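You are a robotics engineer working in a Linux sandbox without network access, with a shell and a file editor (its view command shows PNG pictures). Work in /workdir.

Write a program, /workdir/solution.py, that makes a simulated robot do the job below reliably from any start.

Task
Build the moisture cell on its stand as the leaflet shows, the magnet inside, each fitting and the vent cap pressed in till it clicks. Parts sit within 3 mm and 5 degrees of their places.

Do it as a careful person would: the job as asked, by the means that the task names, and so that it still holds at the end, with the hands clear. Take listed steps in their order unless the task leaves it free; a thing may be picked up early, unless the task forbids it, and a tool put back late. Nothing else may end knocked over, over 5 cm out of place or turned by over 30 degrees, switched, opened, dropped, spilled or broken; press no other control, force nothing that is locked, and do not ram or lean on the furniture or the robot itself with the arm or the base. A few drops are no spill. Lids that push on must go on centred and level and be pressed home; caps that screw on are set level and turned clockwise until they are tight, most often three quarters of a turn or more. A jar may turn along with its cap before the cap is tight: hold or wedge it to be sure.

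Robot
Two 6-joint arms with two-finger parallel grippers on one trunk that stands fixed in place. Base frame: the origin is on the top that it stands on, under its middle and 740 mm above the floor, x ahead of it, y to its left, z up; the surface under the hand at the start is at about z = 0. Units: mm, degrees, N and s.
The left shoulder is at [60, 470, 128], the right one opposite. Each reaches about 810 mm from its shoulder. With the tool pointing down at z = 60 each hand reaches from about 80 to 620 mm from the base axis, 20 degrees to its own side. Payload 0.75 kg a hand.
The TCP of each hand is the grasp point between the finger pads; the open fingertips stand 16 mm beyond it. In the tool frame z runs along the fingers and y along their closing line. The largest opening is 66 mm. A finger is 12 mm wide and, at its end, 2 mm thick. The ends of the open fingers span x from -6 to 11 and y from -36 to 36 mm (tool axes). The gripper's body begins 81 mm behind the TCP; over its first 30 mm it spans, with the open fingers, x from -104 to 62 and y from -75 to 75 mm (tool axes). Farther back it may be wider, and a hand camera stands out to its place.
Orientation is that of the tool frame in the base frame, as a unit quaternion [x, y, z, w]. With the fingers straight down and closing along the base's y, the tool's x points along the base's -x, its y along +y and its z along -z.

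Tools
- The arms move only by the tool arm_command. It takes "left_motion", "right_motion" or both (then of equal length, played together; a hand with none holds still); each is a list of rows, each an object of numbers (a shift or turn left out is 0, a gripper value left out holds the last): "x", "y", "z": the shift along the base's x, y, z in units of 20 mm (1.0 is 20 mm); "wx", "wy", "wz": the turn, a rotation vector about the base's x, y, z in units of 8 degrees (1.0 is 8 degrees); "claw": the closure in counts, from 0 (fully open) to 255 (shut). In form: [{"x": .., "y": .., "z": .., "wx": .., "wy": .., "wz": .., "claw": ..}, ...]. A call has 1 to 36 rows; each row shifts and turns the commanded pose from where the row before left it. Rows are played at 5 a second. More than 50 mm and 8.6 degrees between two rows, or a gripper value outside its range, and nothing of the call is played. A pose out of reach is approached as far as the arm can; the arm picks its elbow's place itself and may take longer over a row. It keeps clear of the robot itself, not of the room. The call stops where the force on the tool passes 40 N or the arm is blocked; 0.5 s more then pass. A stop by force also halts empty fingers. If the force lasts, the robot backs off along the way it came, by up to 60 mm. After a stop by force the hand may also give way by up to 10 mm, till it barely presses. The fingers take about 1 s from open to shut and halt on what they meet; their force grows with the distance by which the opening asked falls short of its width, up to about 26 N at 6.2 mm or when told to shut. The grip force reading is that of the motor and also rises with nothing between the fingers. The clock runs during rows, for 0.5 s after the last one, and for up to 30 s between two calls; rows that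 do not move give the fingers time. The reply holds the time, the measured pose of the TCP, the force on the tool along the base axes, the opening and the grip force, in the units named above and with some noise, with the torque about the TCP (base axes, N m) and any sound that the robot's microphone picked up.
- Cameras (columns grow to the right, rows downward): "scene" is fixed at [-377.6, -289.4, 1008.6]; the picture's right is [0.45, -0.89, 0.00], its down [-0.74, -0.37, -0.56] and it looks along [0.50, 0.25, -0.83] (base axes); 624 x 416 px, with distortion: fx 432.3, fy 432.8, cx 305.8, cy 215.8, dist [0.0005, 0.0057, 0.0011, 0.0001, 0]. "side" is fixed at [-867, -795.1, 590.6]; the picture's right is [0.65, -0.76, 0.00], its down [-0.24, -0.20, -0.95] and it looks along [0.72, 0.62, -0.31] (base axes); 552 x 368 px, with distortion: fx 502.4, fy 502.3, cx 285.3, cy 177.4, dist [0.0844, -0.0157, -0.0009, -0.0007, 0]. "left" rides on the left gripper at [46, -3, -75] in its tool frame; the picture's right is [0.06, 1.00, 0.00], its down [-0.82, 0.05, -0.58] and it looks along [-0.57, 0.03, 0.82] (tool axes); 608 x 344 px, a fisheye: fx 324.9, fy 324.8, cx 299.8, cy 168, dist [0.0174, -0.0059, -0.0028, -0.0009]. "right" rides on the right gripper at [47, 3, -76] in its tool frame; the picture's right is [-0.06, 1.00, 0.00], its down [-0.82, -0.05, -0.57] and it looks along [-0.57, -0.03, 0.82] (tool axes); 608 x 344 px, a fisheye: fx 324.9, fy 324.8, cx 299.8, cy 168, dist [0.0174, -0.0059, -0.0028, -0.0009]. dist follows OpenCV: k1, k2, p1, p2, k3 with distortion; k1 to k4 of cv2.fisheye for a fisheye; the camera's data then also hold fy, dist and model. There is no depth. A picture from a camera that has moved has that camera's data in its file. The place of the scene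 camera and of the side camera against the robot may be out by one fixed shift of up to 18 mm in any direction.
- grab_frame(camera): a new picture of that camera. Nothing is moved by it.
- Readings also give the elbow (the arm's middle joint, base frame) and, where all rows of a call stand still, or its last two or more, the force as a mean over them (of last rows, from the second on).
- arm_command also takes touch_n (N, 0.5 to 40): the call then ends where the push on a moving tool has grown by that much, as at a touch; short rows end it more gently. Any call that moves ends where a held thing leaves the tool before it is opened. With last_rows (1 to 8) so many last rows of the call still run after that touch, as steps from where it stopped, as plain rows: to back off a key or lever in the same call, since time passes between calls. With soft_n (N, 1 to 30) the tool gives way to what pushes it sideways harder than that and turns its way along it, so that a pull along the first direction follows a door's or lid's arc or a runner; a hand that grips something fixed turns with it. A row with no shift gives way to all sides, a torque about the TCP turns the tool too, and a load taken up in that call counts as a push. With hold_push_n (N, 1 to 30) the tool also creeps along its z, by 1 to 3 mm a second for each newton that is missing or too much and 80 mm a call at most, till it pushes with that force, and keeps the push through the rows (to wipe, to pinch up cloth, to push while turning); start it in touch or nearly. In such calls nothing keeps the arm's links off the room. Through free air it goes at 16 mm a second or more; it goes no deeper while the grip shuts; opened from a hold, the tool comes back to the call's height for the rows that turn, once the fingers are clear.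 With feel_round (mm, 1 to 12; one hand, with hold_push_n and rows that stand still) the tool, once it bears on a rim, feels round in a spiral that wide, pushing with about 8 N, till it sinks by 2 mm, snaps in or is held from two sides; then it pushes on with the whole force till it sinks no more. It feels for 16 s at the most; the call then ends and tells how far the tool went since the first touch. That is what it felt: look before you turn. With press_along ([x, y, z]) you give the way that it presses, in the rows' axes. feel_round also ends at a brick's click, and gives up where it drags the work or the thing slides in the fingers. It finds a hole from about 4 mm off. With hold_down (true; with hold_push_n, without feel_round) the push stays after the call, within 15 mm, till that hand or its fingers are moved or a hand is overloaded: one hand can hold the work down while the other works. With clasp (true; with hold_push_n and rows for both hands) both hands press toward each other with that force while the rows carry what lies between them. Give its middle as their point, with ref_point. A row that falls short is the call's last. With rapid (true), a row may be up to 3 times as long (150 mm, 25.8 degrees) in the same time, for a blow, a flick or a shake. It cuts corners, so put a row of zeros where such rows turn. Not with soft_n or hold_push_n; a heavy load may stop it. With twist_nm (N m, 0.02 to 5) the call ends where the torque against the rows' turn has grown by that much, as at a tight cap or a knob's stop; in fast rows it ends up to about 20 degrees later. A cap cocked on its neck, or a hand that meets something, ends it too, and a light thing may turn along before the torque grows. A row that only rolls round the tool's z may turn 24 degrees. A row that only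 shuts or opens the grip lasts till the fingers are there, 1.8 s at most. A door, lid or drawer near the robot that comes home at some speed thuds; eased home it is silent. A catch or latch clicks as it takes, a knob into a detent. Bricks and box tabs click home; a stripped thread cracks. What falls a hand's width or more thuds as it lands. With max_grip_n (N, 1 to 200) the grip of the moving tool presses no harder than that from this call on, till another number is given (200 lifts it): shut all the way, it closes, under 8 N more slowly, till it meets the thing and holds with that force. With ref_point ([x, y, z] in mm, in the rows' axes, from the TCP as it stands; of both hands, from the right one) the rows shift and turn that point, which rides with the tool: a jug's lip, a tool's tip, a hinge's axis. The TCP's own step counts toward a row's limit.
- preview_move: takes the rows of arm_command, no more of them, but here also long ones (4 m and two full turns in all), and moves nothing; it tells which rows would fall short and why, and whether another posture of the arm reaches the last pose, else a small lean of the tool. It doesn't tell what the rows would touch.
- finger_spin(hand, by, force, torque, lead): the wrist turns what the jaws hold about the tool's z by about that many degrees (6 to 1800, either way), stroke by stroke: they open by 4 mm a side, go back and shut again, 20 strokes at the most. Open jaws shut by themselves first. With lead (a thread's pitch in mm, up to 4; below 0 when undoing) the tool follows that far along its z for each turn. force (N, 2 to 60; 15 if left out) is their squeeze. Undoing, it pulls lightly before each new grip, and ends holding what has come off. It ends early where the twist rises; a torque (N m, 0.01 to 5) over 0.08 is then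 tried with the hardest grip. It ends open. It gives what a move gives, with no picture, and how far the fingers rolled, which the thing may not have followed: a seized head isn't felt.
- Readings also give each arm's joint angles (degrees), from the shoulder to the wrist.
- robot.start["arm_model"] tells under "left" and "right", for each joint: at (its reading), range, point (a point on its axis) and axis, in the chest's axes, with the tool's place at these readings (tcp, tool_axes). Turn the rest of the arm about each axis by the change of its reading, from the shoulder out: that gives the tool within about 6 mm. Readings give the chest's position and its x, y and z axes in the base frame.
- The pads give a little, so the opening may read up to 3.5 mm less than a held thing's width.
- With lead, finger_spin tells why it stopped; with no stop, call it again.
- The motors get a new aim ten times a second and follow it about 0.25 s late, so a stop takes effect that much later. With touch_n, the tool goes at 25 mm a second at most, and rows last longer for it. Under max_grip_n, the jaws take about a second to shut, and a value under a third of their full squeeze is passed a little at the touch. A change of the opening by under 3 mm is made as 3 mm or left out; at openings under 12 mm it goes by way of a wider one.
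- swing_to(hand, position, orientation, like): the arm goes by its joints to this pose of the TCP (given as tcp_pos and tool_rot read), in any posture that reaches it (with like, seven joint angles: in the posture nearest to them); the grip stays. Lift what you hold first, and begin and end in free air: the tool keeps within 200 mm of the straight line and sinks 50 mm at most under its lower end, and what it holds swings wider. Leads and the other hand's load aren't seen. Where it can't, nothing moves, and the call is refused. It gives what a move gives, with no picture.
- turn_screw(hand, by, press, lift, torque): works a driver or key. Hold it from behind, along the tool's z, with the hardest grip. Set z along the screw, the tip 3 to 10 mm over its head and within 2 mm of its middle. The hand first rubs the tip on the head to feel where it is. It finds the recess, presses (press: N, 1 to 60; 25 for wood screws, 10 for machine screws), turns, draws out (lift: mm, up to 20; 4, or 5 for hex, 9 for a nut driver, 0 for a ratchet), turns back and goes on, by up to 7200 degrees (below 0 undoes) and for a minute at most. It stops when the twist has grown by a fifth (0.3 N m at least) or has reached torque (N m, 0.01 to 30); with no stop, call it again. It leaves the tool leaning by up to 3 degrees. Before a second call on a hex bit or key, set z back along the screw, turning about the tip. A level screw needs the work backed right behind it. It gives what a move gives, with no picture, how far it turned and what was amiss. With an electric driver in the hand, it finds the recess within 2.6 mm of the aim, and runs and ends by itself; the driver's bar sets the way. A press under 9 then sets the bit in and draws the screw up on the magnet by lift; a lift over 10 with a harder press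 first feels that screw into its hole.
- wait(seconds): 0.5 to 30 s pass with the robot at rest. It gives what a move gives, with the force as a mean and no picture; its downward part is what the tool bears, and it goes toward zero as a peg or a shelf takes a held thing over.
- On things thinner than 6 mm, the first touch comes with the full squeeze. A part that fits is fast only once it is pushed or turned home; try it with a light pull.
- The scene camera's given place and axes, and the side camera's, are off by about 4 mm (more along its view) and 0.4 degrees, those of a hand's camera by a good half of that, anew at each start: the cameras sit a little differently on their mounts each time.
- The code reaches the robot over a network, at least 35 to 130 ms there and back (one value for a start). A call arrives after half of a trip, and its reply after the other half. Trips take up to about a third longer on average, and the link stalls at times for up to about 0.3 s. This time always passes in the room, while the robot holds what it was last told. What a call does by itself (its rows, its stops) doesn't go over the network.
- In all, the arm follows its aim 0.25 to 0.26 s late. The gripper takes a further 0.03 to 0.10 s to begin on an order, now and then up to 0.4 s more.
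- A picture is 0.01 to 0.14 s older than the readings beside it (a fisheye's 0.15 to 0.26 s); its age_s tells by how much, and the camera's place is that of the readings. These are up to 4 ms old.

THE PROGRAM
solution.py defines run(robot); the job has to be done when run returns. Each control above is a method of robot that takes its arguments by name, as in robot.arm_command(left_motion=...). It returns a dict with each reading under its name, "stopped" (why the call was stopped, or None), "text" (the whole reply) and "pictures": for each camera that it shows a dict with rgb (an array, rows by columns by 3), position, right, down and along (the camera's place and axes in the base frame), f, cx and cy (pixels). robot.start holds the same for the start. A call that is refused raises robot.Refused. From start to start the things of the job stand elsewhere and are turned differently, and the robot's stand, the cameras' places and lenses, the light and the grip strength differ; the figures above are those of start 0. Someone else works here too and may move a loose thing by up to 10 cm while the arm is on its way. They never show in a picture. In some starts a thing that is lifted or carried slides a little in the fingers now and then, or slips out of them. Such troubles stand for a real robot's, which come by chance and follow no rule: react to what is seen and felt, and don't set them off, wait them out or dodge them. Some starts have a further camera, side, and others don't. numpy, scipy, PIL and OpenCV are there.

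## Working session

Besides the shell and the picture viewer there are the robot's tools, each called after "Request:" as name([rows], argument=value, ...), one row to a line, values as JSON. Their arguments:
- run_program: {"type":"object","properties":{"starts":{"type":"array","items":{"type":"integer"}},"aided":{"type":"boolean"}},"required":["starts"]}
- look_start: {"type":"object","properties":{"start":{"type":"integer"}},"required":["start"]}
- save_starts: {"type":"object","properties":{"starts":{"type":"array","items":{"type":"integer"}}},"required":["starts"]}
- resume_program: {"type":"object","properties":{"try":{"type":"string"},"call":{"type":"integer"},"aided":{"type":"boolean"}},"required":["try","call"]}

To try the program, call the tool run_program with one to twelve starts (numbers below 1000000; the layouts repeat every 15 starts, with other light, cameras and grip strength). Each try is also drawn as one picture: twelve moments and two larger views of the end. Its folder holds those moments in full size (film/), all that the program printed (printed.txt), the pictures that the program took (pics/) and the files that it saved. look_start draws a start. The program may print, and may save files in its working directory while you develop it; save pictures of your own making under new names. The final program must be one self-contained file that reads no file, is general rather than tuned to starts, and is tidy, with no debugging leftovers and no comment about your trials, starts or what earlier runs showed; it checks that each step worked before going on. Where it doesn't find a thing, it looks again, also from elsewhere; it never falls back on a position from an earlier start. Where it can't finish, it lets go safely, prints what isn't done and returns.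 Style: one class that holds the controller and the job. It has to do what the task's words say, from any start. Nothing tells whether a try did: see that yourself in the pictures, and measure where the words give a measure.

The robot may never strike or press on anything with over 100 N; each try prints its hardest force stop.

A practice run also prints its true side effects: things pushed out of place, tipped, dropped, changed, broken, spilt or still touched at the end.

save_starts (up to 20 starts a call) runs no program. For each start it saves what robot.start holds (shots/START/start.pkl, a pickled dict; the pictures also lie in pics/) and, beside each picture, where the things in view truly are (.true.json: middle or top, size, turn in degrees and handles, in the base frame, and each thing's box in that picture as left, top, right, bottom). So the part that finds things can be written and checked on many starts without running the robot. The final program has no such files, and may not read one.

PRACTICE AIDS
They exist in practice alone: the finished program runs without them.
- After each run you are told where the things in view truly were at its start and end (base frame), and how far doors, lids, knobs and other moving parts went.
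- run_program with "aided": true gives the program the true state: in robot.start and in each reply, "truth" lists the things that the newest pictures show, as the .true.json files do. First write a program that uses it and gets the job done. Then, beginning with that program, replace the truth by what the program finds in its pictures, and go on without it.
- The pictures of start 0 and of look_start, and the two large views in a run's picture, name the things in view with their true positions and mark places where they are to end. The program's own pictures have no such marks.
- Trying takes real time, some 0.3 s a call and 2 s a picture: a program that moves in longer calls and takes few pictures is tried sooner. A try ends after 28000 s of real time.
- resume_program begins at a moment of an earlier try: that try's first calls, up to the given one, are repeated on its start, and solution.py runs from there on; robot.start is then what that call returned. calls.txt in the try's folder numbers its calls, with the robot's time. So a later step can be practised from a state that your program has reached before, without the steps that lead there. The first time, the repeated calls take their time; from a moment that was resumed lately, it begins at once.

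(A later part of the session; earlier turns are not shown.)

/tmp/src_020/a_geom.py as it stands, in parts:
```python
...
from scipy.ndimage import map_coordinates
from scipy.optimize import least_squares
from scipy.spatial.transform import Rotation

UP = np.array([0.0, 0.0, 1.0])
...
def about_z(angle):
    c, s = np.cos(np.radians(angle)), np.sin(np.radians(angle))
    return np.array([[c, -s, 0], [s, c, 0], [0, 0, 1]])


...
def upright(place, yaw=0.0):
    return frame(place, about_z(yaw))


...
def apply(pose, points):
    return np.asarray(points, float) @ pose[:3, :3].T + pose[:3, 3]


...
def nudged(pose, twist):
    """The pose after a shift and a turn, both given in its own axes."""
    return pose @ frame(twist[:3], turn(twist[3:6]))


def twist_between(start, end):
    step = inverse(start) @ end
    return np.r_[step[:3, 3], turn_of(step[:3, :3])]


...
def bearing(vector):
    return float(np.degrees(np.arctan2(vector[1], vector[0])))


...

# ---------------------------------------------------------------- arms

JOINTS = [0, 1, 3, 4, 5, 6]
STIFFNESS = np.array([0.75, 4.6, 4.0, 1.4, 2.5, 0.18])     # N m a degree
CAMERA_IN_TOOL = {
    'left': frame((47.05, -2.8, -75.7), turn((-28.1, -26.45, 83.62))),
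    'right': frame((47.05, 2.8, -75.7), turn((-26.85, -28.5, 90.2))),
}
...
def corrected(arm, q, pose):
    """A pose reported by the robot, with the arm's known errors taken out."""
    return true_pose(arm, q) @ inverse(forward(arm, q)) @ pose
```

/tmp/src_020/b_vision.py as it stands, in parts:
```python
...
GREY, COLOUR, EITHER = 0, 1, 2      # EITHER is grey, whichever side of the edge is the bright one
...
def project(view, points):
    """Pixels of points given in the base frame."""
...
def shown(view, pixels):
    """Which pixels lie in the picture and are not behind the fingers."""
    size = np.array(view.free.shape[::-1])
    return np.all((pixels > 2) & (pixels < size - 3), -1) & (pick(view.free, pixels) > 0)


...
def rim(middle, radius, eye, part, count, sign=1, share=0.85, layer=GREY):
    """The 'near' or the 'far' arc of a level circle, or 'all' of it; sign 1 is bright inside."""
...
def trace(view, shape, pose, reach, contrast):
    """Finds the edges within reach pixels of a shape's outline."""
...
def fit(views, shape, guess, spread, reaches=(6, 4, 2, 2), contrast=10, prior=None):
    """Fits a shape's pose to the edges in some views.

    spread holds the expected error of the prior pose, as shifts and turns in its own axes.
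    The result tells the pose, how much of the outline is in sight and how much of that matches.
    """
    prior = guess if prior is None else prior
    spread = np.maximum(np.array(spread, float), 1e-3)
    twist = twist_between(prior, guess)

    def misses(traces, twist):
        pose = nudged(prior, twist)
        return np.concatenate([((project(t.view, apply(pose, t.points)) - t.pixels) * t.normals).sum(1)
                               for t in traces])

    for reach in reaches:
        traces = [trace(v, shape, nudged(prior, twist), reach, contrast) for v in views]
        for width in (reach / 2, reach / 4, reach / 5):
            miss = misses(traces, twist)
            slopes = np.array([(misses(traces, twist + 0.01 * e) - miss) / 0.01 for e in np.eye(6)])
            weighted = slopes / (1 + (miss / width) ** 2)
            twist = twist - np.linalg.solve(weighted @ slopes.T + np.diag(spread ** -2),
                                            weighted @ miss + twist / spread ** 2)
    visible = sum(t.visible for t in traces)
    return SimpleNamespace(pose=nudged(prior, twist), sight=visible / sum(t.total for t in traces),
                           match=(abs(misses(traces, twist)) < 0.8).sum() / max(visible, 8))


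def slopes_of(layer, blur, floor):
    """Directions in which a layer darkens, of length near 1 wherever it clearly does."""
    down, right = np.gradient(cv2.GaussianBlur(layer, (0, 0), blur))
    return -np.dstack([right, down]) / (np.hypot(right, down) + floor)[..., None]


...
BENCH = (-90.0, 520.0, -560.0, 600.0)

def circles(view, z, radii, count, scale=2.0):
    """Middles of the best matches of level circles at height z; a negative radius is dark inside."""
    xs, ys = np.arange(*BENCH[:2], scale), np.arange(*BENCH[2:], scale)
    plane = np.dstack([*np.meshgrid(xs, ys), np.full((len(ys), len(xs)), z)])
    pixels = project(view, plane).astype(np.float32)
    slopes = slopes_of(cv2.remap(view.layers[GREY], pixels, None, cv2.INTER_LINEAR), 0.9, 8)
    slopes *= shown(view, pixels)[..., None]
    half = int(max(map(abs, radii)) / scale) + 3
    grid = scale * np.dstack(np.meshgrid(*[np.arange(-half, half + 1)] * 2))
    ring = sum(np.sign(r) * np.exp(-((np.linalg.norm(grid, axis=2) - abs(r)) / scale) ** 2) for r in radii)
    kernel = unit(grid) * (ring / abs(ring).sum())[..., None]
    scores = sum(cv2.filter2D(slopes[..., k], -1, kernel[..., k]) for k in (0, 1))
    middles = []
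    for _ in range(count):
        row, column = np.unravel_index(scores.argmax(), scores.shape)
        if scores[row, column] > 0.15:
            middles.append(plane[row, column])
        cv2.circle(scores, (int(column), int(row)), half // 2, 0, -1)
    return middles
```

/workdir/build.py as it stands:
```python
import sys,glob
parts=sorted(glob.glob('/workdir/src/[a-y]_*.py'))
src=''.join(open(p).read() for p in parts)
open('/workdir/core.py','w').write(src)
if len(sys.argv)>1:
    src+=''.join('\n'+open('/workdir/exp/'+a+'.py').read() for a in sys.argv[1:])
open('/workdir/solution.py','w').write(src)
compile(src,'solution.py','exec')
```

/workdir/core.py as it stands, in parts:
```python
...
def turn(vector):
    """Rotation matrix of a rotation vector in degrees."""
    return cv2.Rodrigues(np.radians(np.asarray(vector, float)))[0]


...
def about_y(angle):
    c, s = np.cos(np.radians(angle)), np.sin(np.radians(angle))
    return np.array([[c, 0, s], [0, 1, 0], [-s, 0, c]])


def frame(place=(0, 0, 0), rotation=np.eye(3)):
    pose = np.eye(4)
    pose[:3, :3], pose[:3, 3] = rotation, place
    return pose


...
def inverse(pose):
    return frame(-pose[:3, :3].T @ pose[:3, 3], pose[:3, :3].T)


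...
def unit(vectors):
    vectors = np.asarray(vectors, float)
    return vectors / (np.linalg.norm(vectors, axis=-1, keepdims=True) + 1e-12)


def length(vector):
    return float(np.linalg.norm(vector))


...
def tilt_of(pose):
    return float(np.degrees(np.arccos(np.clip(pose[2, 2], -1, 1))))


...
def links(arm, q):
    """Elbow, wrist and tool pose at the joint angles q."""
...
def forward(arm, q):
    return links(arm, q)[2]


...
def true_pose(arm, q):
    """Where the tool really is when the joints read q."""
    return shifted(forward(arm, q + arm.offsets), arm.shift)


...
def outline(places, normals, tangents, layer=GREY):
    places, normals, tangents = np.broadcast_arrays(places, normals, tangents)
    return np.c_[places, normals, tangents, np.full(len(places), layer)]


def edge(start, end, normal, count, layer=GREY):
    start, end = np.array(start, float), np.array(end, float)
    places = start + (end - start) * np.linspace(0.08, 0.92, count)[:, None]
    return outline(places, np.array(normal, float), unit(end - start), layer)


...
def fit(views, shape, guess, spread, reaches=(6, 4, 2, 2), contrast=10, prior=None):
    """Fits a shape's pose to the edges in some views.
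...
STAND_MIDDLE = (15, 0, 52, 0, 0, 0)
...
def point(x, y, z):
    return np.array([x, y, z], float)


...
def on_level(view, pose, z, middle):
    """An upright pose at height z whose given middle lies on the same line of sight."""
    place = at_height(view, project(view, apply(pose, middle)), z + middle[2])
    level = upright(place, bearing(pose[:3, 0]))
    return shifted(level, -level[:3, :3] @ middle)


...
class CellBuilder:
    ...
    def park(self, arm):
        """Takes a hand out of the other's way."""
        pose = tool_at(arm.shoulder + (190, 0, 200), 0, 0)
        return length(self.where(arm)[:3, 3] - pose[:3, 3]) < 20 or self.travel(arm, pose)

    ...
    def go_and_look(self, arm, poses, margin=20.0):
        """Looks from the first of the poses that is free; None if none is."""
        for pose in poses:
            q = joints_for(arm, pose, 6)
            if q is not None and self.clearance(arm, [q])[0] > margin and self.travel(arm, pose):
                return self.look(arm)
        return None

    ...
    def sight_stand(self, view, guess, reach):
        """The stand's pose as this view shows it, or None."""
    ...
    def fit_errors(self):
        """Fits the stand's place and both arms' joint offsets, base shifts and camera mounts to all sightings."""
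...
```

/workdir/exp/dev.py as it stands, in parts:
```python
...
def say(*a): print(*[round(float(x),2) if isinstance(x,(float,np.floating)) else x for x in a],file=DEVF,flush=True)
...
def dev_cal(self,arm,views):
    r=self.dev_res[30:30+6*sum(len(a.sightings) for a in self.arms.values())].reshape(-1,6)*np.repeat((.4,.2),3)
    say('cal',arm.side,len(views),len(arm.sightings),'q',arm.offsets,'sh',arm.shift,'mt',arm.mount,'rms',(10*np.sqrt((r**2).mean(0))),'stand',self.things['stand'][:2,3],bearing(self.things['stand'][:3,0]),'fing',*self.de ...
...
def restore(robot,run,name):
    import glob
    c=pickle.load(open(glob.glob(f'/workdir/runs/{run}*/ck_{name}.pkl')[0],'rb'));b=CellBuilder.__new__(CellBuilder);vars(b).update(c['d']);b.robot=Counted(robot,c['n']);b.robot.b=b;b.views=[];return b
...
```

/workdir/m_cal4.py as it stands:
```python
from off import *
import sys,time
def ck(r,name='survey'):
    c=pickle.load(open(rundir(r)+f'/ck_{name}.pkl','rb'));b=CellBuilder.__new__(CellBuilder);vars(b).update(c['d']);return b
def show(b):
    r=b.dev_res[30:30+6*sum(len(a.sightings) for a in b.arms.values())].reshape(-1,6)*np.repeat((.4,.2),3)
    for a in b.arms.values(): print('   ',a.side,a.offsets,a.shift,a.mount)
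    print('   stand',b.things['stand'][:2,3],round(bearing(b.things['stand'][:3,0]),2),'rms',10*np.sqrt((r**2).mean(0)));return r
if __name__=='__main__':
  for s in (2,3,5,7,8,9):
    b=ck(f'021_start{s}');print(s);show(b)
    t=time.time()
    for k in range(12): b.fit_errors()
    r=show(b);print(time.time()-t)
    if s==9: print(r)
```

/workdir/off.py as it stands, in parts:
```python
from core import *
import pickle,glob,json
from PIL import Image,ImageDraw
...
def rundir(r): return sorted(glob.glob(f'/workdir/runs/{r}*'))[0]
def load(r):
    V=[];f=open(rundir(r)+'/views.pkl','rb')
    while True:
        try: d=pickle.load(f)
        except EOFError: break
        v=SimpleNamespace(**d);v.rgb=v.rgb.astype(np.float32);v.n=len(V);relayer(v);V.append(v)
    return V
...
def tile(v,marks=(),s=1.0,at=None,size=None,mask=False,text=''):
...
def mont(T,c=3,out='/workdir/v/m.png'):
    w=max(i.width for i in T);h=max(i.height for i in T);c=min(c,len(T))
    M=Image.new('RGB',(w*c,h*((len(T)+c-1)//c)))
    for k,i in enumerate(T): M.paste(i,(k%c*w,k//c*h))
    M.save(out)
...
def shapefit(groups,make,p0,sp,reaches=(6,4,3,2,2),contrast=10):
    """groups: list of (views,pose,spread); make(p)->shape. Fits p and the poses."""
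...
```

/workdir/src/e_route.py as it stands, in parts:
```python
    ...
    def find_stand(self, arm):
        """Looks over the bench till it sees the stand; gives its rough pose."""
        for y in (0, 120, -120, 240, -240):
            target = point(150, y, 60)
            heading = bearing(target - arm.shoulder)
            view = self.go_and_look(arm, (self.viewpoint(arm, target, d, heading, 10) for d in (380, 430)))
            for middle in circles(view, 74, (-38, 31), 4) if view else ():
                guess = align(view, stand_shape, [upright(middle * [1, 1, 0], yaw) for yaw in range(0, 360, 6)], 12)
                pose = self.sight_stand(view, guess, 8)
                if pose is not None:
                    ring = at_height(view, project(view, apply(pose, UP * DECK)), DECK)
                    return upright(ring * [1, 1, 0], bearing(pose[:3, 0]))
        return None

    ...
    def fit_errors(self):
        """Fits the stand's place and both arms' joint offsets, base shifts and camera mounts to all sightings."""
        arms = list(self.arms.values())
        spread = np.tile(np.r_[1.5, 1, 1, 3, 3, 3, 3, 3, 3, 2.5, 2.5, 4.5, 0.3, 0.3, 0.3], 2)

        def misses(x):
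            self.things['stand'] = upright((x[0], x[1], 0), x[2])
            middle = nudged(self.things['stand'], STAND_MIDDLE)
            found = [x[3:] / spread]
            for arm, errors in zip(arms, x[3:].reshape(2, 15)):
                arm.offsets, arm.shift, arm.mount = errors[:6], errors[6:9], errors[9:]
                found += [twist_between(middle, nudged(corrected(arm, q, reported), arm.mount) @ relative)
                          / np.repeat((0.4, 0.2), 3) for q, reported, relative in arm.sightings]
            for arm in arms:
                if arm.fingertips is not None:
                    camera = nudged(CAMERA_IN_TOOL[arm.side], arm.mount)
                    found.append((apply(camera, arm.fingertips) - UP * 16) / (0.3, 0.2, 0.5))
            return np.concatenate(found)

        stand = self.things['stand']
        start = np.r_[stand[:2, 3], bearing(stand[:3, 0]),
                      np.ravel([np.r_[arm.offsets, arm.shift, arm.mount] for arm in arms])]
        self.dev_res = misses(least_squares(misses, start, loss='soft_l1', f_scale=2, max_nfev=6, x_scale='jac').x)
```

View /workdir/v/n.png

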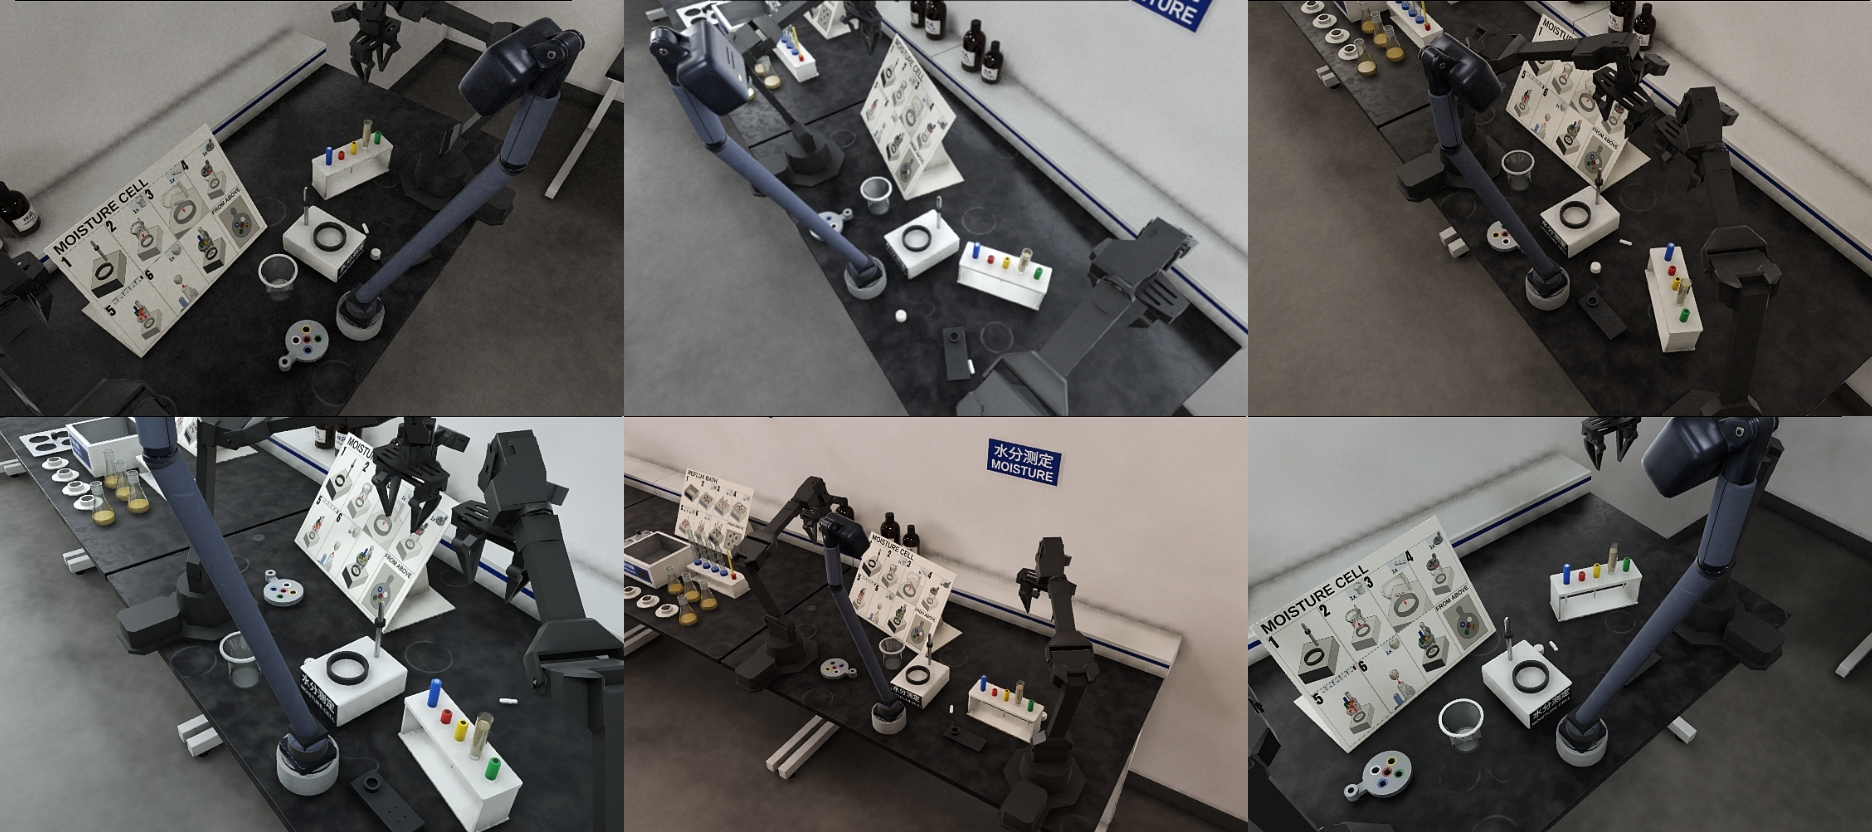

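```bash
cd /workdir
python3 - <<'E'
import re
def sub(path,a,b,cnt=1):
    s=open(path).read();assert a in s,(path,a);open(path,'w').write(s.replace(a,b,cnt))
sub('src/a_geom.py','from scipy.optimize import least_squares\n','')
sub('src/a_geom.py','''

# ---------------------------------------------------------------- arms
''','''

def improved(misses, x, spread, widths):
    """Steps x toward small misses, heeding less those over a width; x itself is expected within its spread."""
    for width in widths:
        miss = misses(x)
        slopes = np.array([(misses(x + 0.01 * e) - miss) / 0.01 for e in np.eye(len(x))])
        weighted = slopes / (1 + (miss / width) ** 2)
        x = x - np.linalg.solve(weighted @ slopes.T + np.diag(spread ** -2), weighted @ miss + x / spread ** 2)
    return x


# ---------------------------------------------------------------- arms
''')
s=open('src/b_vision.py').read()
a=s.index('    def misses(traces, twist):');b=s.index('    visible = sum(t.visible')
s=s[:a]+'''    def misses(twist):
        pose = nudged(prior, twist)
        return np.concatenate([((project(t.view, apply(pose, t.points)) - t.pixels) * t.normals).sum(1)
                               for t in traces])

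    for reach in reaches:
        traces = [trace(v, shape, nudged(prior, twist), reach, contrast) for v in views]
        twist = improved(misses, twist, spread, (reach / 2, reach / 4, reach / 5))
'''+s[b:].replace('misses(traces, twist)','misses(twist)')
a=s.index('def circles(')
s=s[:a]+'''def spotted(views, rows, yaws, count, scale=2.0):
    """The upright poses on the bench at which a level outline best matches the edges in some views."""
    xs, ys = np.arange(*BENCH[:2], scale), np.arange(*BENCH[2:], scale)
    plane = np.dstack([*np.meshgrid(xs, ys), np.full((len(ys), len(xs)), rows[0, 2])])
    slopes, sights = 0, 0
    for view in views:
        pixels = project(view, plane).astype(np.float32)
        visible = shown(view, pixels)[..., None]
        slopes = slopes + visible * slopes_of(cv2.remap(view.layers[GREY], pixels, None, cv2.INTER_LINEAR), 0.9, 8)
        sights = sights + visible
    slopes = (slopes / np.maximum(sights, min(len(views), 3))).astype(np.float32)
    half = int(np.hypot(rows[:, 0], rows[:, 1]).max() / scale) + 3
    scores = []
    for yaw in yaws:
        kernel = np.zeros((2 * half + 1, 2 * half + 1, 2), np.float32)
        at = np.rint(rows[:, :3] @ about_z(yaw).T / scale).astype(int) + half
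        np.add.at(kernel, (at[:, 1], at[:, 0]), (rows[:, 3:6] @ about_z(yaw).T)[:, :2] / len(rows))
        kernel = cv2.GaussianBlur(kernel, (0, 0), 0.7)
        scores.append(sum(cv2.filter2D(slopes[..., k], -1, kernel[..., k], borderType=0) for k in (0, 1)))
    best, scores, poses = np.argmax(scores, 0), np.max(scores, 0), []
    for _ in range(count):
        row, column = np.unravel_index(scores.argmax(), scores.shape)
        if scores[row, column] > 0.15:
            poses.append(upright(plane[row, column] * [1, 1, 0], yaws[best[row, column]]))
        cv2.circle(scores, (int(column), int(row)), half // 2, 0, -1)
    return poses


def circles(views, z, radii, count):
    """Places on the bench over which level circles show at height z; a negative radius is dark inside."""
    rows = np.vstack([rim(UP * z, abs(radius), UP, 'all', 120, np.sign(radius)) for radius in radii])
    return [pose[:3, 3] for pose in spotted(views, rows, [0], count)]
'''
open('src/b_vision.py','w').write(s)
s=open('src/e_route.py').read()
a=s.index('        spread = np.tile(np.r_[1.5')
s=s[:a]+'''        spread = np.r_[1e3, 1e3, 1e3, np.tile(np.r_[1.5, 1, 1, 3, 3, 3, 3, 3, 3, 2.5, 2.5, 4.5, 0.3, 0.3, 0.3], 2)]

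        def misses(x):
            self.things['stand'] = upright((x[0], x[1], 0), x[2])
            middle, found = nudged(self.things['stand'], STAND_MIDDLE), []
            for arm, errors in zip(arms, x[3:].reshape(2, 15)):
                arm.offsets, arm.shift, arm.mount = errors[:6], errors[6:9], errors[9:]
                found += [twist_between(middle, nudged(corrected(arm, q, reported), arm.mount) @ relative)
                          / np.repeat((0.4, 0.2), 3) for q, reported, relative in arm.sightings]
            for arm in arms:
                if arm.fingertips is not None:
                    camera = nudged(CAMERA_IN_TOOL[arm.side], arm.mount)
                    found.append((apply(camera, arm.fingertips) - UP * 16) / (0.3, 0.2, 0.5))
            return np.concatenate(found)

        stand = self.things['stand']
        start = np.r_[stand[:2, 3], bearing(stand[:3, 0]),
                      np.ravel([np.r_[arm.offsets, arm.shift, arm.mount] for arm in arms])]
        self.dev_res = misses(improved(misses, start, spread, (50, 10, 4, 2.5, 2.5)))
'''
s=s.replace("for middle in circles(view, 74, (-38, 31), 4) if view else ():","for middle in circles([view], 74, (-38, 31), 4) if view else ():").replace("[upright(middle * [1, 1, 0], yaw) for yaw in range(0, 360, 6)]","[upright(middle, yaw) for yaw in range(0, 360, 6)]")
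open('src/e_route.py','w').write(s)
sub('exp/dev.py','self.dev_res[30:30+6*','self.dev_res[:6*')
sub('m_cal4.py','b.dev_res[30:30+6*','b.dev_res[:6*')
sub('m_cal4.py','print(s);show(b)','print(s)')
sub('m_cal4.py','range(12)','range(1)')
sub('off.py','from core import *','from core import *\nfrom scipy.optimize import least_squares')
E
python3 build.py dev full; python3 m_cal4.py
```

```text
2
    left [-0.5  0.4 -0.1  1.5  1.6 -2.5] [-0.0  0.1 -0.1] [ 0.8  0.6 -3.8 -0.1  0.2  0.1]
    right [ 0.3  0.2  0.1 -0.2  0.8  2.8] [ 0.0 -0.1  0.1] [-1.7  1.5 -2.9  0.1 -0.1  0.0]
   stand [ 149.8    0.6] 0.09 rms [ 4.2  2.4  4.4  1.8  8.2  1.3]
0.4977443218231201
3
    left [ 1.2 -0.1  0.3 -2.6  1.2 -1.3] [ 0.5  2.6  1.7] [ 1.5 -0.2 -2.5 -0.0  0.1  0.0]
    right [ 0.8 -0.3 -0.0 -0.1 -1.6  0.3] [-0.5 -2.6  0.1] [-1.5  1.1 -0.9  0.1  0.2  0.2]
   stand [153.2  -0.3] 0.49 rms [ 2.3  3.1  5.4  1.4  1.9  1.1]
0.49422168731689453
5
    left [-0.4 -0.2 -0.8 -0.5  0.1 -0.8] [ 0.4  1.0 -3.3] [-0.0  1.7  0.1 -0.4  0.1  0.1]
    right [ 1.9  0.2 -0.4 -3.9 -1.1 -1.3] [-0.4 -1.0 -0.9] [-0.5  1.7 -6.9  0.2  0.3  0.2]
   stand [ 154.8   98.0] 0.1 rms [ 3.3  4.2  7.9  1.9  3.3  1.4]
0.4854614734649658
7
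    left [ 0.0  0.1 -0.4  0.7  0.6 -0.1] [ 0.3  0.8 -1.7] [ 0.0  0.8 -1.4  0.0  0.2  0.1]
    right [ 1.4  0.2 -0.1 -1.5 -2.9  0.0] [-0.3 -0.8  0.4] [-0.3  0.9 -0.5  0.2  0.0  0.0]
   stand [ 156.2  101.0] 0.53 rms [ 4.0  3.3  4.3  1.5  6.5  1.6]
0.4972245693206787
8
    left [-0.2  0.0 -0.0  1.6 -0.1 -2.2] [-0.0  1.3 -0.7] [-0.9  1.0 -0.1  0.0  0.1  0.1]
    right [ 0.1  0.0  0.2  1.4 -1.9 -2.4] [ 0.0 -1.3  1.3] [ 1.4  2.6  3.2 -0.0 -0.0 -0.0]
   stand [ 155.9  101.9] 0.37 rms [ 2.6  3.0  3.6  1.6  2.7  1.3]
0.5432491302490234
9
    left [ 0.7 -0.2 -0.4 -3.3  0.3 -2.4] [ 0.3  3.6 -0.3] [-1.7  0.7 -3.8 -0.2 -0.2 -0.1]
    right [ 0.7  0.5 -0.1 -1.6  0.2 -1.3] [-0.3 -3.6  2.3] [ 1.9  0.6 -3.7 -0.1  0.0 -0.0]
   stand [ 153.0   97.1] 0.01 rms [ 3.3  6.9  4.3  1.5  1.4  1.0]
0.5030307769775391
[[ 0.1 -0.4  0.0  0.1  0.0 -0.0]
 [ 0.0 -0.0  0.2  0.1 -0.1  0.0]
 [-0.3  0.1  0.0  0.2 -0.1 -0.0]
 [ 0.1  0.2  1.1  0.3 -0.3  0.1]
 [-0.0  0.2 -0.4  0.2 -0.1  0.1]
 [-0.2 -0.2 -0.7 -0.1  0.1  0.1]
 [ 0.0  0.2 -0.2  0.1 -0.3 -0.1]
 [ 0.7  0.2  0.3 -0.1 -0.1  0.0]
 [-0.2 -0.4  0.1 -0.0  0.0 -0.1]
 [ 0.0 -0.0 -0.1  0.2  0.1  0.1]
 [ 0.1 -0.1  0.0  0.1 -0.2 -0.2]
 [-0.2 -0.2  0.1  0.0 -0.1 -0.1]
 [ 0.9  2.8 -0.8 -0.3 -0.1 -0.1]
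 [-0.2 -0.0  0.7 -0.2  0.1  0.2]
 [ 0.3 -0.3 -0.2 -0.2 -0.1 -0.1]
 [-0.0  0.0 -0.1  0.0 -0.1 -0.0]
 [-0.2  0.2 -0.0  0.0 -0.1  0.0]
 [-0.5  0.1  0.3  0.0  0.1  0.1]]
```

```bash
cd /workdir && python3 - <<'E'
from m_cal4 import *
for s in (2,7,5):
    b=ck(f'021_start{s}');b.fit_errors()
    r=b.dev_res[:6*18].reshape(-1,6)*np.repeat((.4,.2),3);k=0
    print(s)
    for a in b.arms.values():
        for q,rep,rel in a.sightings:
            T=forward(a,q);e,w,_=links(a,q)
            ax=about_z(q[0])@about_y(q[1]+q[2])@about_z(q[3])[:,1]
            fore=unit(w-e)
            if abs(r[k,3:]).max()>.45 or abs(r[k,:3]).max()>1.2: print('  ',a.side,q,r[k],'gravity arm pitch',round(np.cross(T[:3,2],-UP)@ax,2),'roll',round(np.cross(T[:3,2],-UP)@fore,2),'lean',round(180-tilt_of(T)))
            k+=1
E
```

```text
2
   left [-82.6  20.1  57.9  -9.5 108.6 -38.6] [ 1.1  0.1 -0.6  0.5 -3.4  0.4] gravity arm pitch -0.11 roll 0.15 lean 11
   right [108.8  -0.1  79.1 -15.3  97.6  74.8] [ 1.0  0.2 -1.5 -0.1 -0.1 -0.2] gravity arm pitch 0.06 roll 0.26 lean 15
7
   left [-78.5  -3.6  89.7  -8.8 101.2 -40.6] [ 1.1 -0.2 -1.0  0.3 -2.7  0.2] gravity arm pitch -0.12 roll 0.15 lean 11
5
   left [-32.6 -25.4 113.6 -23.6  86.1  77.6] [ 0.2  0.6  1.7  0.4 -0.6  0.3] gravity arm pitch 0.09 roll 0.4 lean 24
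   left [-113.8  -25.2  114.3   26.0   86.2  -74.8] [ 0.4 -0.3 -1.4 -0.1 -0.0  0.2] gravity arm pitch 0.07 roll -0.44 lean 26
   left [-77.2  -4.9  91.2  -7.6 102.0 -40.3] [ 0.2  0.1 -0.6  0.2 -0.6  0.0] gravity arm pitch -0.14 roll 0.13 lean 11
   right [ 68.0  28.0  45.3   2.4 109.0 -43.0] [ 0.2 -0.9  1.4 -0.3 -0.7 -0.2] gravity arm pitch -0.04 roll -0.04 lean 3
```

```bash
cd /workdir && cat > exp/e12.py <<'E'
def run(robot):
    b=restore(robot,'021_start2','survey');b.tag='play';b.fit_errors();S=[]
    target=apply(b.things['stand'],(15,0,60))
    for arm in b.arms.values():
        base=bearing(target-arm.shoulder)
        for spin,side,ps in ((0,0,(14,8,4,0,-4,-8,-12,-18,-8,0,8)),(85,0,(12,4,0,-4,-8,-14)),(-85,0,(-14,-8,-4,0,4,12)),(-150,0,(12,4,-4,-12)),(0,None,(-25,-12,-5,0,5,12,25))):
            for p in ps:
                p,s=(20,p) if side is None else (p,0)
                R=about_z(base)@turn((s,0,0))@about_y(180-p)@about_z(spin)
                poses=[frame(target-R@(CAMERA_IN_TOOL[arm.side][:3,3]+d*about_y(-o)[:,2]),R) for o in (24,18,30) for d in range(240,400,20)]
                v=b.go_and_look(arm,poses)
                seen=v and b.sight_stand(v,b.things['stand'],40)
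                if seen is None: say('none',arm.side,spin,p,s,v is None);continue
                S.append((arm.side,v.joints,v.reported,inverse(v.pose)@nudged(seen,STAND_MIDDLE)))
                say(arm.side,spin,p,s,v.joints,twist_between(nudged(b.things['stand'],STAND_MIDDLE),nudged(seen,STAND_MIDDLE)))
        b.park(arm)
    pickle.dump(S,open('S.pkl','wb'))
E
python3 build.py dev e12
```

```text
(no output)
```

Request:
resume_program(try="021_start2", call=57)

```text
start 2: the program ran to its end; ended at 315 s after 128 calls; force stops 0; side effects: none; picture: runs/022_start2/film.png
truly, at the start (base frame, mm): titration vessel middle [127.0, 130.0, 43.0], turned -23.0 degrees; cell lid middle [121.0, 284.0, 14.0], turned -100.0 degrees; stirring magnet middle [18.0, -260.0, 16.0], turned -174.0 degrees; septum stopper middle [167.0, -282.0, 96.0], turned 121.0 degrees; dosing tip middle [225.0, -379.0, 78.0], turned 121.0 degrees; drain tip middle [186.0, -314.0, 72.0], turned 121.0 degrees; platinum electrode middle [147.0, -249.0, 85.0], turned 121.0 degrees; drying tube middle [205.0, -346.0, 128.0], turned 121.0 degrees; vent cap middle [92.0, -145.0, 12.0], turned -86.0 degrees; fitting holder middle [186.0, -314.0, 46.0], turned -59.0 degrees; leaflet middle [405.0, 223.0, 133.0], turned -83.0 degrees; small parts holder middle [33.0, -260.0, 11.0], turned -59.0 degrees; bottle cap middle [725.0, 507.0, 227.0], turned -93.0 degrees
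truly, at the end (base frame, mm): titration vessel middle [127.0, 130.0, 43.0], turned -23.0 degrees; cell lid middle [121.0, 284.0, 14.0], turned -100.0 degrees; stirring magnet middle [18.0, -260.0, 16.0], turned -174.0 degrees; septum stopper middle [167.0, -282.0, 96.0], turned 121.0 degrees; dosing tip middle [225.0, -379.0, 78.0], turned 121.0 degrees; drain tip middle [186.0, -314.0, 72.0], turned 121.0 degrees; platinum electrode middle [147.0, -249.0, 85.0], turned 121.0 degrees; drying tube middle [205.0, -346.0, 128.0], turned 121.0 degrees; vent cap middle [92.0, -145.0, 12.0], turned -86.0 degrees; fitting holder middle [186.0, -314.0, 46.0], turned -59.0 degrees; leaflet middle [405.0, 223.0, 133.0], turned -83.0 degrees; small parts holder middle [33.0, -260.0, 11.0], turned -59.0 degrees
```

```bash
cd /workdir && cat > m_play.py <<'E'
from m_cal4 import *
b=ck('021_start2');b.fit_errors();S=pickle.load(open(rundir('022')+'/S.pkl','rb'))
mid=nudged(b.things['stand'],STAND_MIDDLE)
for side,q,rep,rel in S:
    a=b.arms[side]
    def m(d): 
        return twist_between(mid,nudged(true_pose(a,q+d)@inverse(forward(a,q))@rep,a.mount)@rel)/np.repeat((.4,.2),3)
    d=improved(m,np.zeros(6),np.array([.05,.1,.1,2,2,2]),(100,100,100))
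    T=forward(a,q);e,w,_=links(a,q);ax=about_z(q[0])@about_y(q[1]+q[2])@about_z(q[3])[:,1];fore=unit(w-e)
    g=lambda v,x:np.cross(v,-UP)@x
    print(side,q[3:],'d',d[3:],'left',round(length(m(d)),1),'pitch z/x %.2f %.2f roll z/x %.2f %.2f spin x %.2f'%(g(T[:3,2],ax),g(T[:3,0],ax),g(T[:3,2],fore),g(T[:3,0],fore),g(T[:3,0],T[:3,2])))
E
python3 m_play.py; grep -c none runs/022*/dev.txt
```

```text
left [-1.4 64.9  2.8] d [ 0.1 -0.0 -0.1] left 0.2 pitch z/x 0.27 -0.96 roll z/x 0.02 -0.04 spin x 0.01
left [-1.6 74.5  2.9] d [ 0.0  0.0 -0.0] left 0.4 pitch z/x 0.17 -0.98 roll z/x 0.03 -0.04 spin x 0.02
left [-1.6 81.7  3.0] d [ 0.0 -0.0 -0.1] left 0.4 pitch z/x 0.10 -0.99 roll z/x 0.03 -0.05 spin x 0.02
left [-1.4 87.9  3.1] d [ 0.0 -0.1 -0.1] left 0.7 pitch z/x 0.04 -1.00 roll z/x 0.02 -0.05 spin x 0.02
left [-1.5 95.1  2.9] d [ 0.1 -0.1 -0.2] left 0.5 pitch z/x -0.04 -1.00 roll z/x 0.03 -0.05 spin x 0.03
left [ -1.7 102.8   2.9] d [ 0.0 -0.1 -0.1] left 0.9 pitch z/x -0.11 -0.99 roll z/x 0.03 -0.06 spin x 0.04
left [ -1.2 110.8   2.6] d [ 0.0 -0.1 -0.1] left 0.2 pitch z/x -0.17 -0.98 roll z/x 0.02 -0.05 spin x 0.03
left [ -1.4 117.4   2.7] d [ 0.0 -0.1 -0.2] left 0.4 pitch z/x -0.27 -0.96 roll z/x 0.02 -0.06 spin x 0.04
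left [ -1.5 102.7   3.0] d [ 0.0 -0.1 -0.1] left 0.7 pitch z/x -0.11 -0.99 roll z/x 0.03 -0.06 spin x 0.03
left [-1.6 88.6  3.0] d [ 0.0 -0.1 -0.2] left 0.4 pitch z/x 0.03 -1.00 roll z/x 0.03 -0.05 spin x 0.03
left [-1.5 74.8  2.8] d [ 0.0 -0.0 -0.1] left 0.6 pitch z/x 0.17 -0.98 roll z/x 0.03 -0.04 spin x 0.02
left [-4.2 77.7 96.5] d [ 0.1 -0.0 -0.0] left 0.6 pitch z/x 0.21 0.11 roll z/x 0.07 -0.99 spin x -0.22
left [-2.1 94.1 95.9] d [ 0.1 -0.0 -0.1] left 0.7 pitch z/x 0.10 0.10 roll z/x 0.04 -0.98 spin x -0.10
left [-1.4 98.8 94.2] d [ 0.1  0.1 -0.1] left 0.6 pitch z/x 0.03 0.07 roll z/x 0.02 -0.98 spin x -0.03
left [ -1.0 102.5  93.2] d [ 0.1  0.0 -0.2] left 0.9 pitch z/x -0.04 0.06 roll z/x 0.02 -0.98 spin x 0.03
left [ -0.7 113.0  93.1] d [ 0.1  0.1 -0.3] left 1.2 pitch z/x -0.10 0.05 roll z/x 0.01 -0.95 spin x 0.10
left [ -0.5 111.0 -87.9] d [ 0.2 -0.1 -0.2] left 0.7 pitch z/x -0.10 -0.04 roll z/x 0.01 0.96 spin x -0.10
left [ -1.2 101.3 -88.8] d [ 0.1 -0.1 -0.3] left 0.7 pitch z/x -0.04 -0.02 roll z/x 0.02 0.99 spin x -0.04
left [ -1.5  93.0 -88.9] d [ 0.2 -0.1 -0.2] left 0.9 pitch z/x 0.04 -0.02 roll z/x 0.03 1.00 spin x 0.04
left [ -1.0  86.6 -89.0] d [ 0.2 -0.1 -0.2] left 0.9 pitch z/x 0.09 -0.02 roll z/x 0.02 1.00 spin x 0.10
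left [  0.2  72.5 -90.1] d [ 0.3 -0.1 -0.2] left 1.3 pitch z/x 0.24 0.00 roll z/x -0.00 1.00 spin x 0.24
left [  -1.1   79.9 -150.9] d [ 0.2  0.0 -0.3] left 2.2 pitch z/x 0.22 0.85 roll z/x 0.02 0.48 spin x 0.09
left [  -1.5   94.7 -150.5] d [ 0.2 -0.0 -0.1] left 1.5 pitch z/x 0.10 0.87 roll z/x 0.03 0.49 spin x 0.03
left [  -1.8  111.9 -149.4] d [ 0.3  0.2 -0.1] left 1.8 pitch z/x -0.03 0.86 roll z/x 0.03 0.49 spin x -0.04
left [-35.6  60.8  33.8] d [ 0.1 -0.2 -0.1] left 1.7 pitch z/x 0.09 -0.69 roll z/x 0.48 -0.20 spin x 0.41
left [-19.5  56.4  19.3] d [ 0.1 -0.1 -0.0] left 0.9 pitch z/x 0.28 -0.85 roll z/x 0.27 -0.13 spin x 0.21
left [-9.1 55.4 10.2] d [ 0.1 -0.0 -0.1] left 0.4 pitch z/x 0.35 -0.91 roll z/x 0.13 -0.08 spin x 0.09
left [-1.8 55.4  3.4] d [ 0.0  0.0  0.0] left 0.6 pitch z/x 0.37 -0.93 roll z/x 0.02 -0.04 spin x 0.01
left [ 5.8 55.8 -3.9] d [ 0.1  0.0  0.0] left 0.3 pitch z/x 0.36 -0.93 roll z/x -0.08 0.01 spin x -0.07
left [ 16.0  57.5 -13.0] d [ 0.0  0.1 -0.1] left 0.6 pitch z/x 0.30 -0.89 roll z/x -0.22 0.07 spin x -0.19
left [ 31.8  63.6 -27.3] d [-0.0  0.1  0.1] left 1.2 pitch z/x 0.09 -0.76 roll z/x -0.45 0.17 spin x -0.40
right [ 0.2 65.5 -3.2] d [-0.1  0.0  0.0] left 0.3 pitch z/x 0.26 -0.96 roll z/x -0.00 0.05 spin x 0.01
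right [ 0.2 75.8 -3.3] d [-0.1 -0.1  0.1] left 0.8 pitch z/x 0.16 -0.99 roll z/x -0.00 0.06 spin x 0.01
right [ 0.3 82.2 -3.1] d [-0.1 -0.1  0.1] left 0.6 pitch z/x 0.09 -0.99 roll z/x -0.01 0.05 spin x -0.00
right [-0.0 89.1 -3.0] d [-0.0 -0.1  0.2] left 0.7 pitch z/x 0.02 -1.00 roll z/x 0.00 0.05 spin x 0.00
right [ 0.1 95.9 -3.1] d [-0.0 -0.1  0.2] left 0.8 pitch z/x -0.05 -1.00 roll z/x -0.00 0.05 spin x -0.00
right [  0.3 103.5  -2.8] d [-0.1 -0.0  0.0] left 1.1 pitch z/x -0.12 -0.99 roll z/x -0.00 0.05 spin x -0.01
right [  0.1 111.5  -3.1] d [-0.1 -0.1 -0.0] left 0.5 pitch z/x -0.19 -0.98 roll z/x -0.00 0.05 spin x -0.01
right [ -0.0 118.8  -3.0] d [-0.1 -0.1  0.0] left 0.6 pitch z/x -0.29 -0.95 roll z/x 0.00 0.05 spin x -0.01
right [  0.2 103.6  -3.2] d [-0.0 -0.1  0.1] left 0.9 pitch z/x -0.12 -0.99 roll z/x -0.00 0.06 spin x -0.01
right [ 0.1 89.2 -3.2] d [-0.1 -0.0  0.2] left 0.7 pitch z/x 0.02 -1.00 roll z/x -0.00 0.06 spin x -0.00
right [ 0.1 76.2 -3.3] d [-0.0 -0.0  0.1] left 0.7 pitch z/x 0.15 -0.99 roll z/x -0.00 0.06 spin x 0.01
right [-2.4 73.3 89.9] d [-0.2 -0.2  0.1] left 1.3 pitch z/x 0.22 -0.00 roll z/x 0.04 -1.00 spin x -0.22
right [-0.6 86.8 89.3] d [-0.1 -0.2  0.1] left 1.2 pitch z/x 0.09 -0.01 roll z/x 0.01 -1.00 spin x -0.09
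right [-0.0 94.4 88.4] d [-0.1 -0.2  0.1] left 1.3 pitch z/x 0.02 -0.03 roll z/x 0.00 -0.99 spin x -0.02
right [   0.6  101.8   88.0] d [-0.2 -0.2  0.1] left 1.1 pitch z/x -0.05 -0.03 roll z/x -0.01 -0.99 spin x 0.05
right [   1.1  112.2   87.7] d [-0.2 -0.1  0.1] left 1.4 pitch z/x -0.12 -0.04 roll z/x -0.02 -0.96 spin x 0.12
right [  0.3 116.5 -93.8] d [-0.2  0.1 -0.0] left 1.5 pitch z/x -0.13 0.07 roll z/x -0.00 0.94 spin x -0.13
right [  0.2 104.5 -93.9] d [-0.2  0.0  0.0] left 1.5 pitch z/x -0.05 0.07 roll z/x -0.00 0.98 spin x -0.05
right [  0.3  99.2 -95.0] d [-0.1 -0.0  0.1] left 1.1 pitch z/x 0.02 0.09 roll z/x -0.00 0.98 spin x 0.02
right [  0.7  95.2 -95.9] d [-0.1  0.0  0.0] left 0.8 pitch z/x 0.09 0.10 roll z/x -0.01 0.98 spin x 0.09
right [  2.1  76.7 -96.4] d [-0.1 -0.0  0.1] left 0.8 pitch z/x 0.23 0.11 roll z/x -0.03 0.99 spin x 0.23
right [   0.0   84.7 -155.8] d [-0.3  0.0  0.1] left 3.9 pitch z/x 0.22 0.89 roll z/x -0.00 0.41 spin x 0.09
right [   0.1   98.9 -154.3] d [-0.2 -0.0  0.1] left 2.2 pitch z/x 0.08 0.90 roll z/x -0.00 0.42 spin x 0.04
right [-32.5  62.0  26.2] d [-0.2  0.1  0.3] left 1.3 pitch z/x 0.10 -0.77 roll z/x 0.45 -0.14 spin x 0.41
right [-17.1  57.7  12.9] d [-0.1  0.0  0.1] left 0.7 pitch z/x 0.29 -0.89 roll z/x 0.24 -0.06 spin x 0.21
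right [-7.1 56.3  3.9] d [-0.1 -0.0  0.1] left 0.7 pitch z/x 0.35 -0.93 roll z/x 0.10 0.00 spin x 0.10
right [ 0.8 56.1 -3.9] d [-0.1 -0.1  0.1] left 0.8 pitch z/x 0.36 -0.93 roll z/x -0.01 0.06 spin x 0.01
right [  7.5  57.1 -10.0] d [-0.1 -0.0 -0.1] left 0.8 pitch z/x 0.33 -0.92 roll z/x -0.11 0.10 spin x -0.07
right [ 17.6  58.2 -19.0] d [-0.0 -0.1 -0.2] left 0.4 pitch z/x 0.28 -0.87 roll z/x -0.25 0.15 spin x -0.19
right [ 33.5  64.3 -33.4] d [ 0.0 -0.1  0.1] left 2.3 pitch z/x 0.07 -0.71 roll z/x -0.47 0.25 spin x -0.40
7
```

```bash
cd /workdir && python3 build.py dev full && python3 - <<'E'
from off import *
V=load('021_start5');vs=V[30:34]
def make(p):
    h,r,rz=p
    def shape(eye):
        along = unit(np.array([1, 0, 0]) - unit(eye) * unit(eye)[0]);across = np.cross(unit(eye), along);parts=[]
        for s in (-1, 1):
            angles = np.radians(np.linspace(-65, 65, 6))[:, None]
            radial = s * np.cos(angles) * along + np.sin(angles) * across
            parts += [edge(point(-h+rz, 0, 0) + r * s * across, point(h-rz, 0, 0) + r * s * across, s * across, 9),
                  outline(point((h-rz) * s, 0, 0) + rz*s*np.cos(angles)*along+r*np.sin(angles)*across, radial, np.cross(unit(eye), radial))]
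        return np.vstack(parts)
    return shape
P=upright((164,-326,4),131)
P=fit(vs,magnet_shape,P,(8,8,3,0,0,10),(10,6,4,2)).pose;print(P[:3,3],bearing(P[:3,0]))
p,Ps=shapefit([(vs,P,(3,3,3,0,0,5))],make,(15,4,4),(3,2,2));print(p*10,Ps[0][:3,3])
mont([tile(v,[(make(p),Ps[0])],s=5,at=P[:3,3],size=80) for v in vs],4)
for v in vs:
    print([round(fit([v],magnet_shape,on_level(v,P,z,np.zeros(3)),(6,6,.1,0,0,5)).match,2) for z in (-2,4,10,16,22)])
E
```

```text
[ 167.6 -328.9    7.7] 131.17443806120573
match ['30:9/24', '31:30/30', '32:30/30', '33:12/30']
[ 157.3   43.1   45.4] [ 167.3 -328.6    5.9]
[np.float64(0.48), np.float64(0.56), np.float64(1.0), np.float64(1.0), np.float64(1.0)]
[np.float64(0.53), np.float64(0.57), np.float64(1.0), np.float64(0.9), np.float64(0.73)]
[np.float64(0.4), np.float64(0.57), np.float64(0.93), np.float64(0.93), np.float64(0.77)]
[np.float64(0.47), np.float64(0.57), np.float64(0.97), np.float64(0.87), np.float64(0.8)]
```

View /workdir/v/m.png

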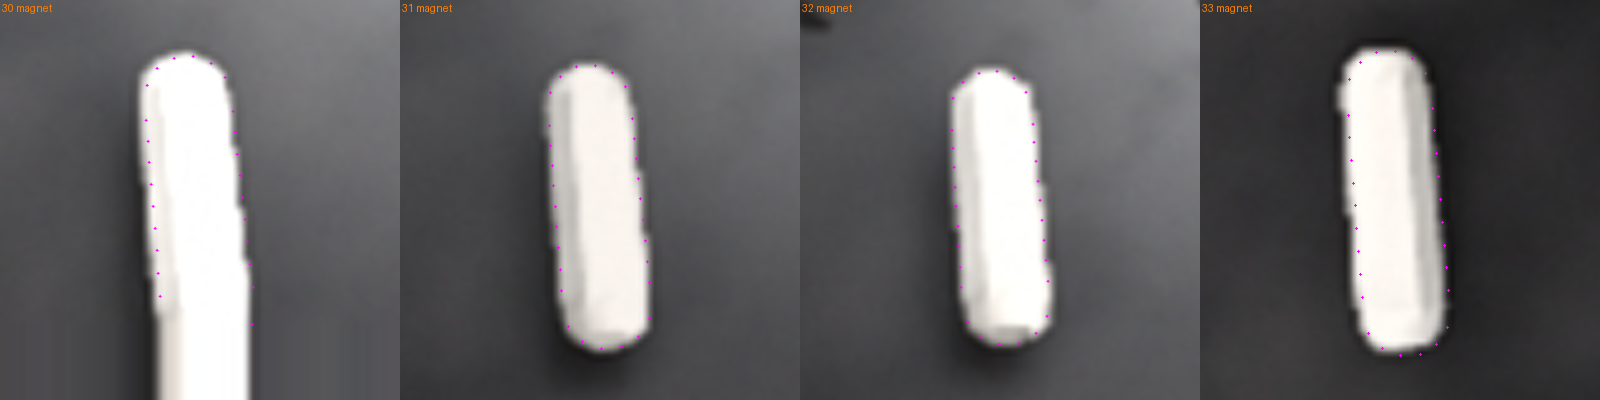

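```bash
cd /workdir && cat > m_ves2.py <<'E'
from off import *
T=[];G=[]
def make(p):
    ro,ri,zo_f,zo_n,zi_f,zi_n=p
    return lambda eye: np.vstack([rim(UP*zo_f,ro,eye,'far',36,1,.95),rim(UP*zo_n,ro,eye,'near',24,1,.9),rim(UP*zi_f,ri,eye,'far',28,-1,.95),rim(UP*zi_n,ri,eye,'near',20,-1,.9)])
for s in (3,8,9,5,2,7):
    V=load(f'021_start{s}');vs=[v for v in V if v.tag=='vessel' and v.load is None and length(v.things['vessel'][:2,3]-v.things['stand'][:2,3])>20]
    v=vs[0];P=v.things['vessel'];f=fit([v],vessel_shape,P,(6,6,.3,.1,.1,0),(10,6,4,2,2))
    T.append(tile(v,[(vessel_shape,f.pose)],s=1.6,at=apply(P,UP*85),size=300,text=f'{f.match:.2f}'))
mont(T,3)
E
python3 m_ves2.py
```

```text
(no output)
```

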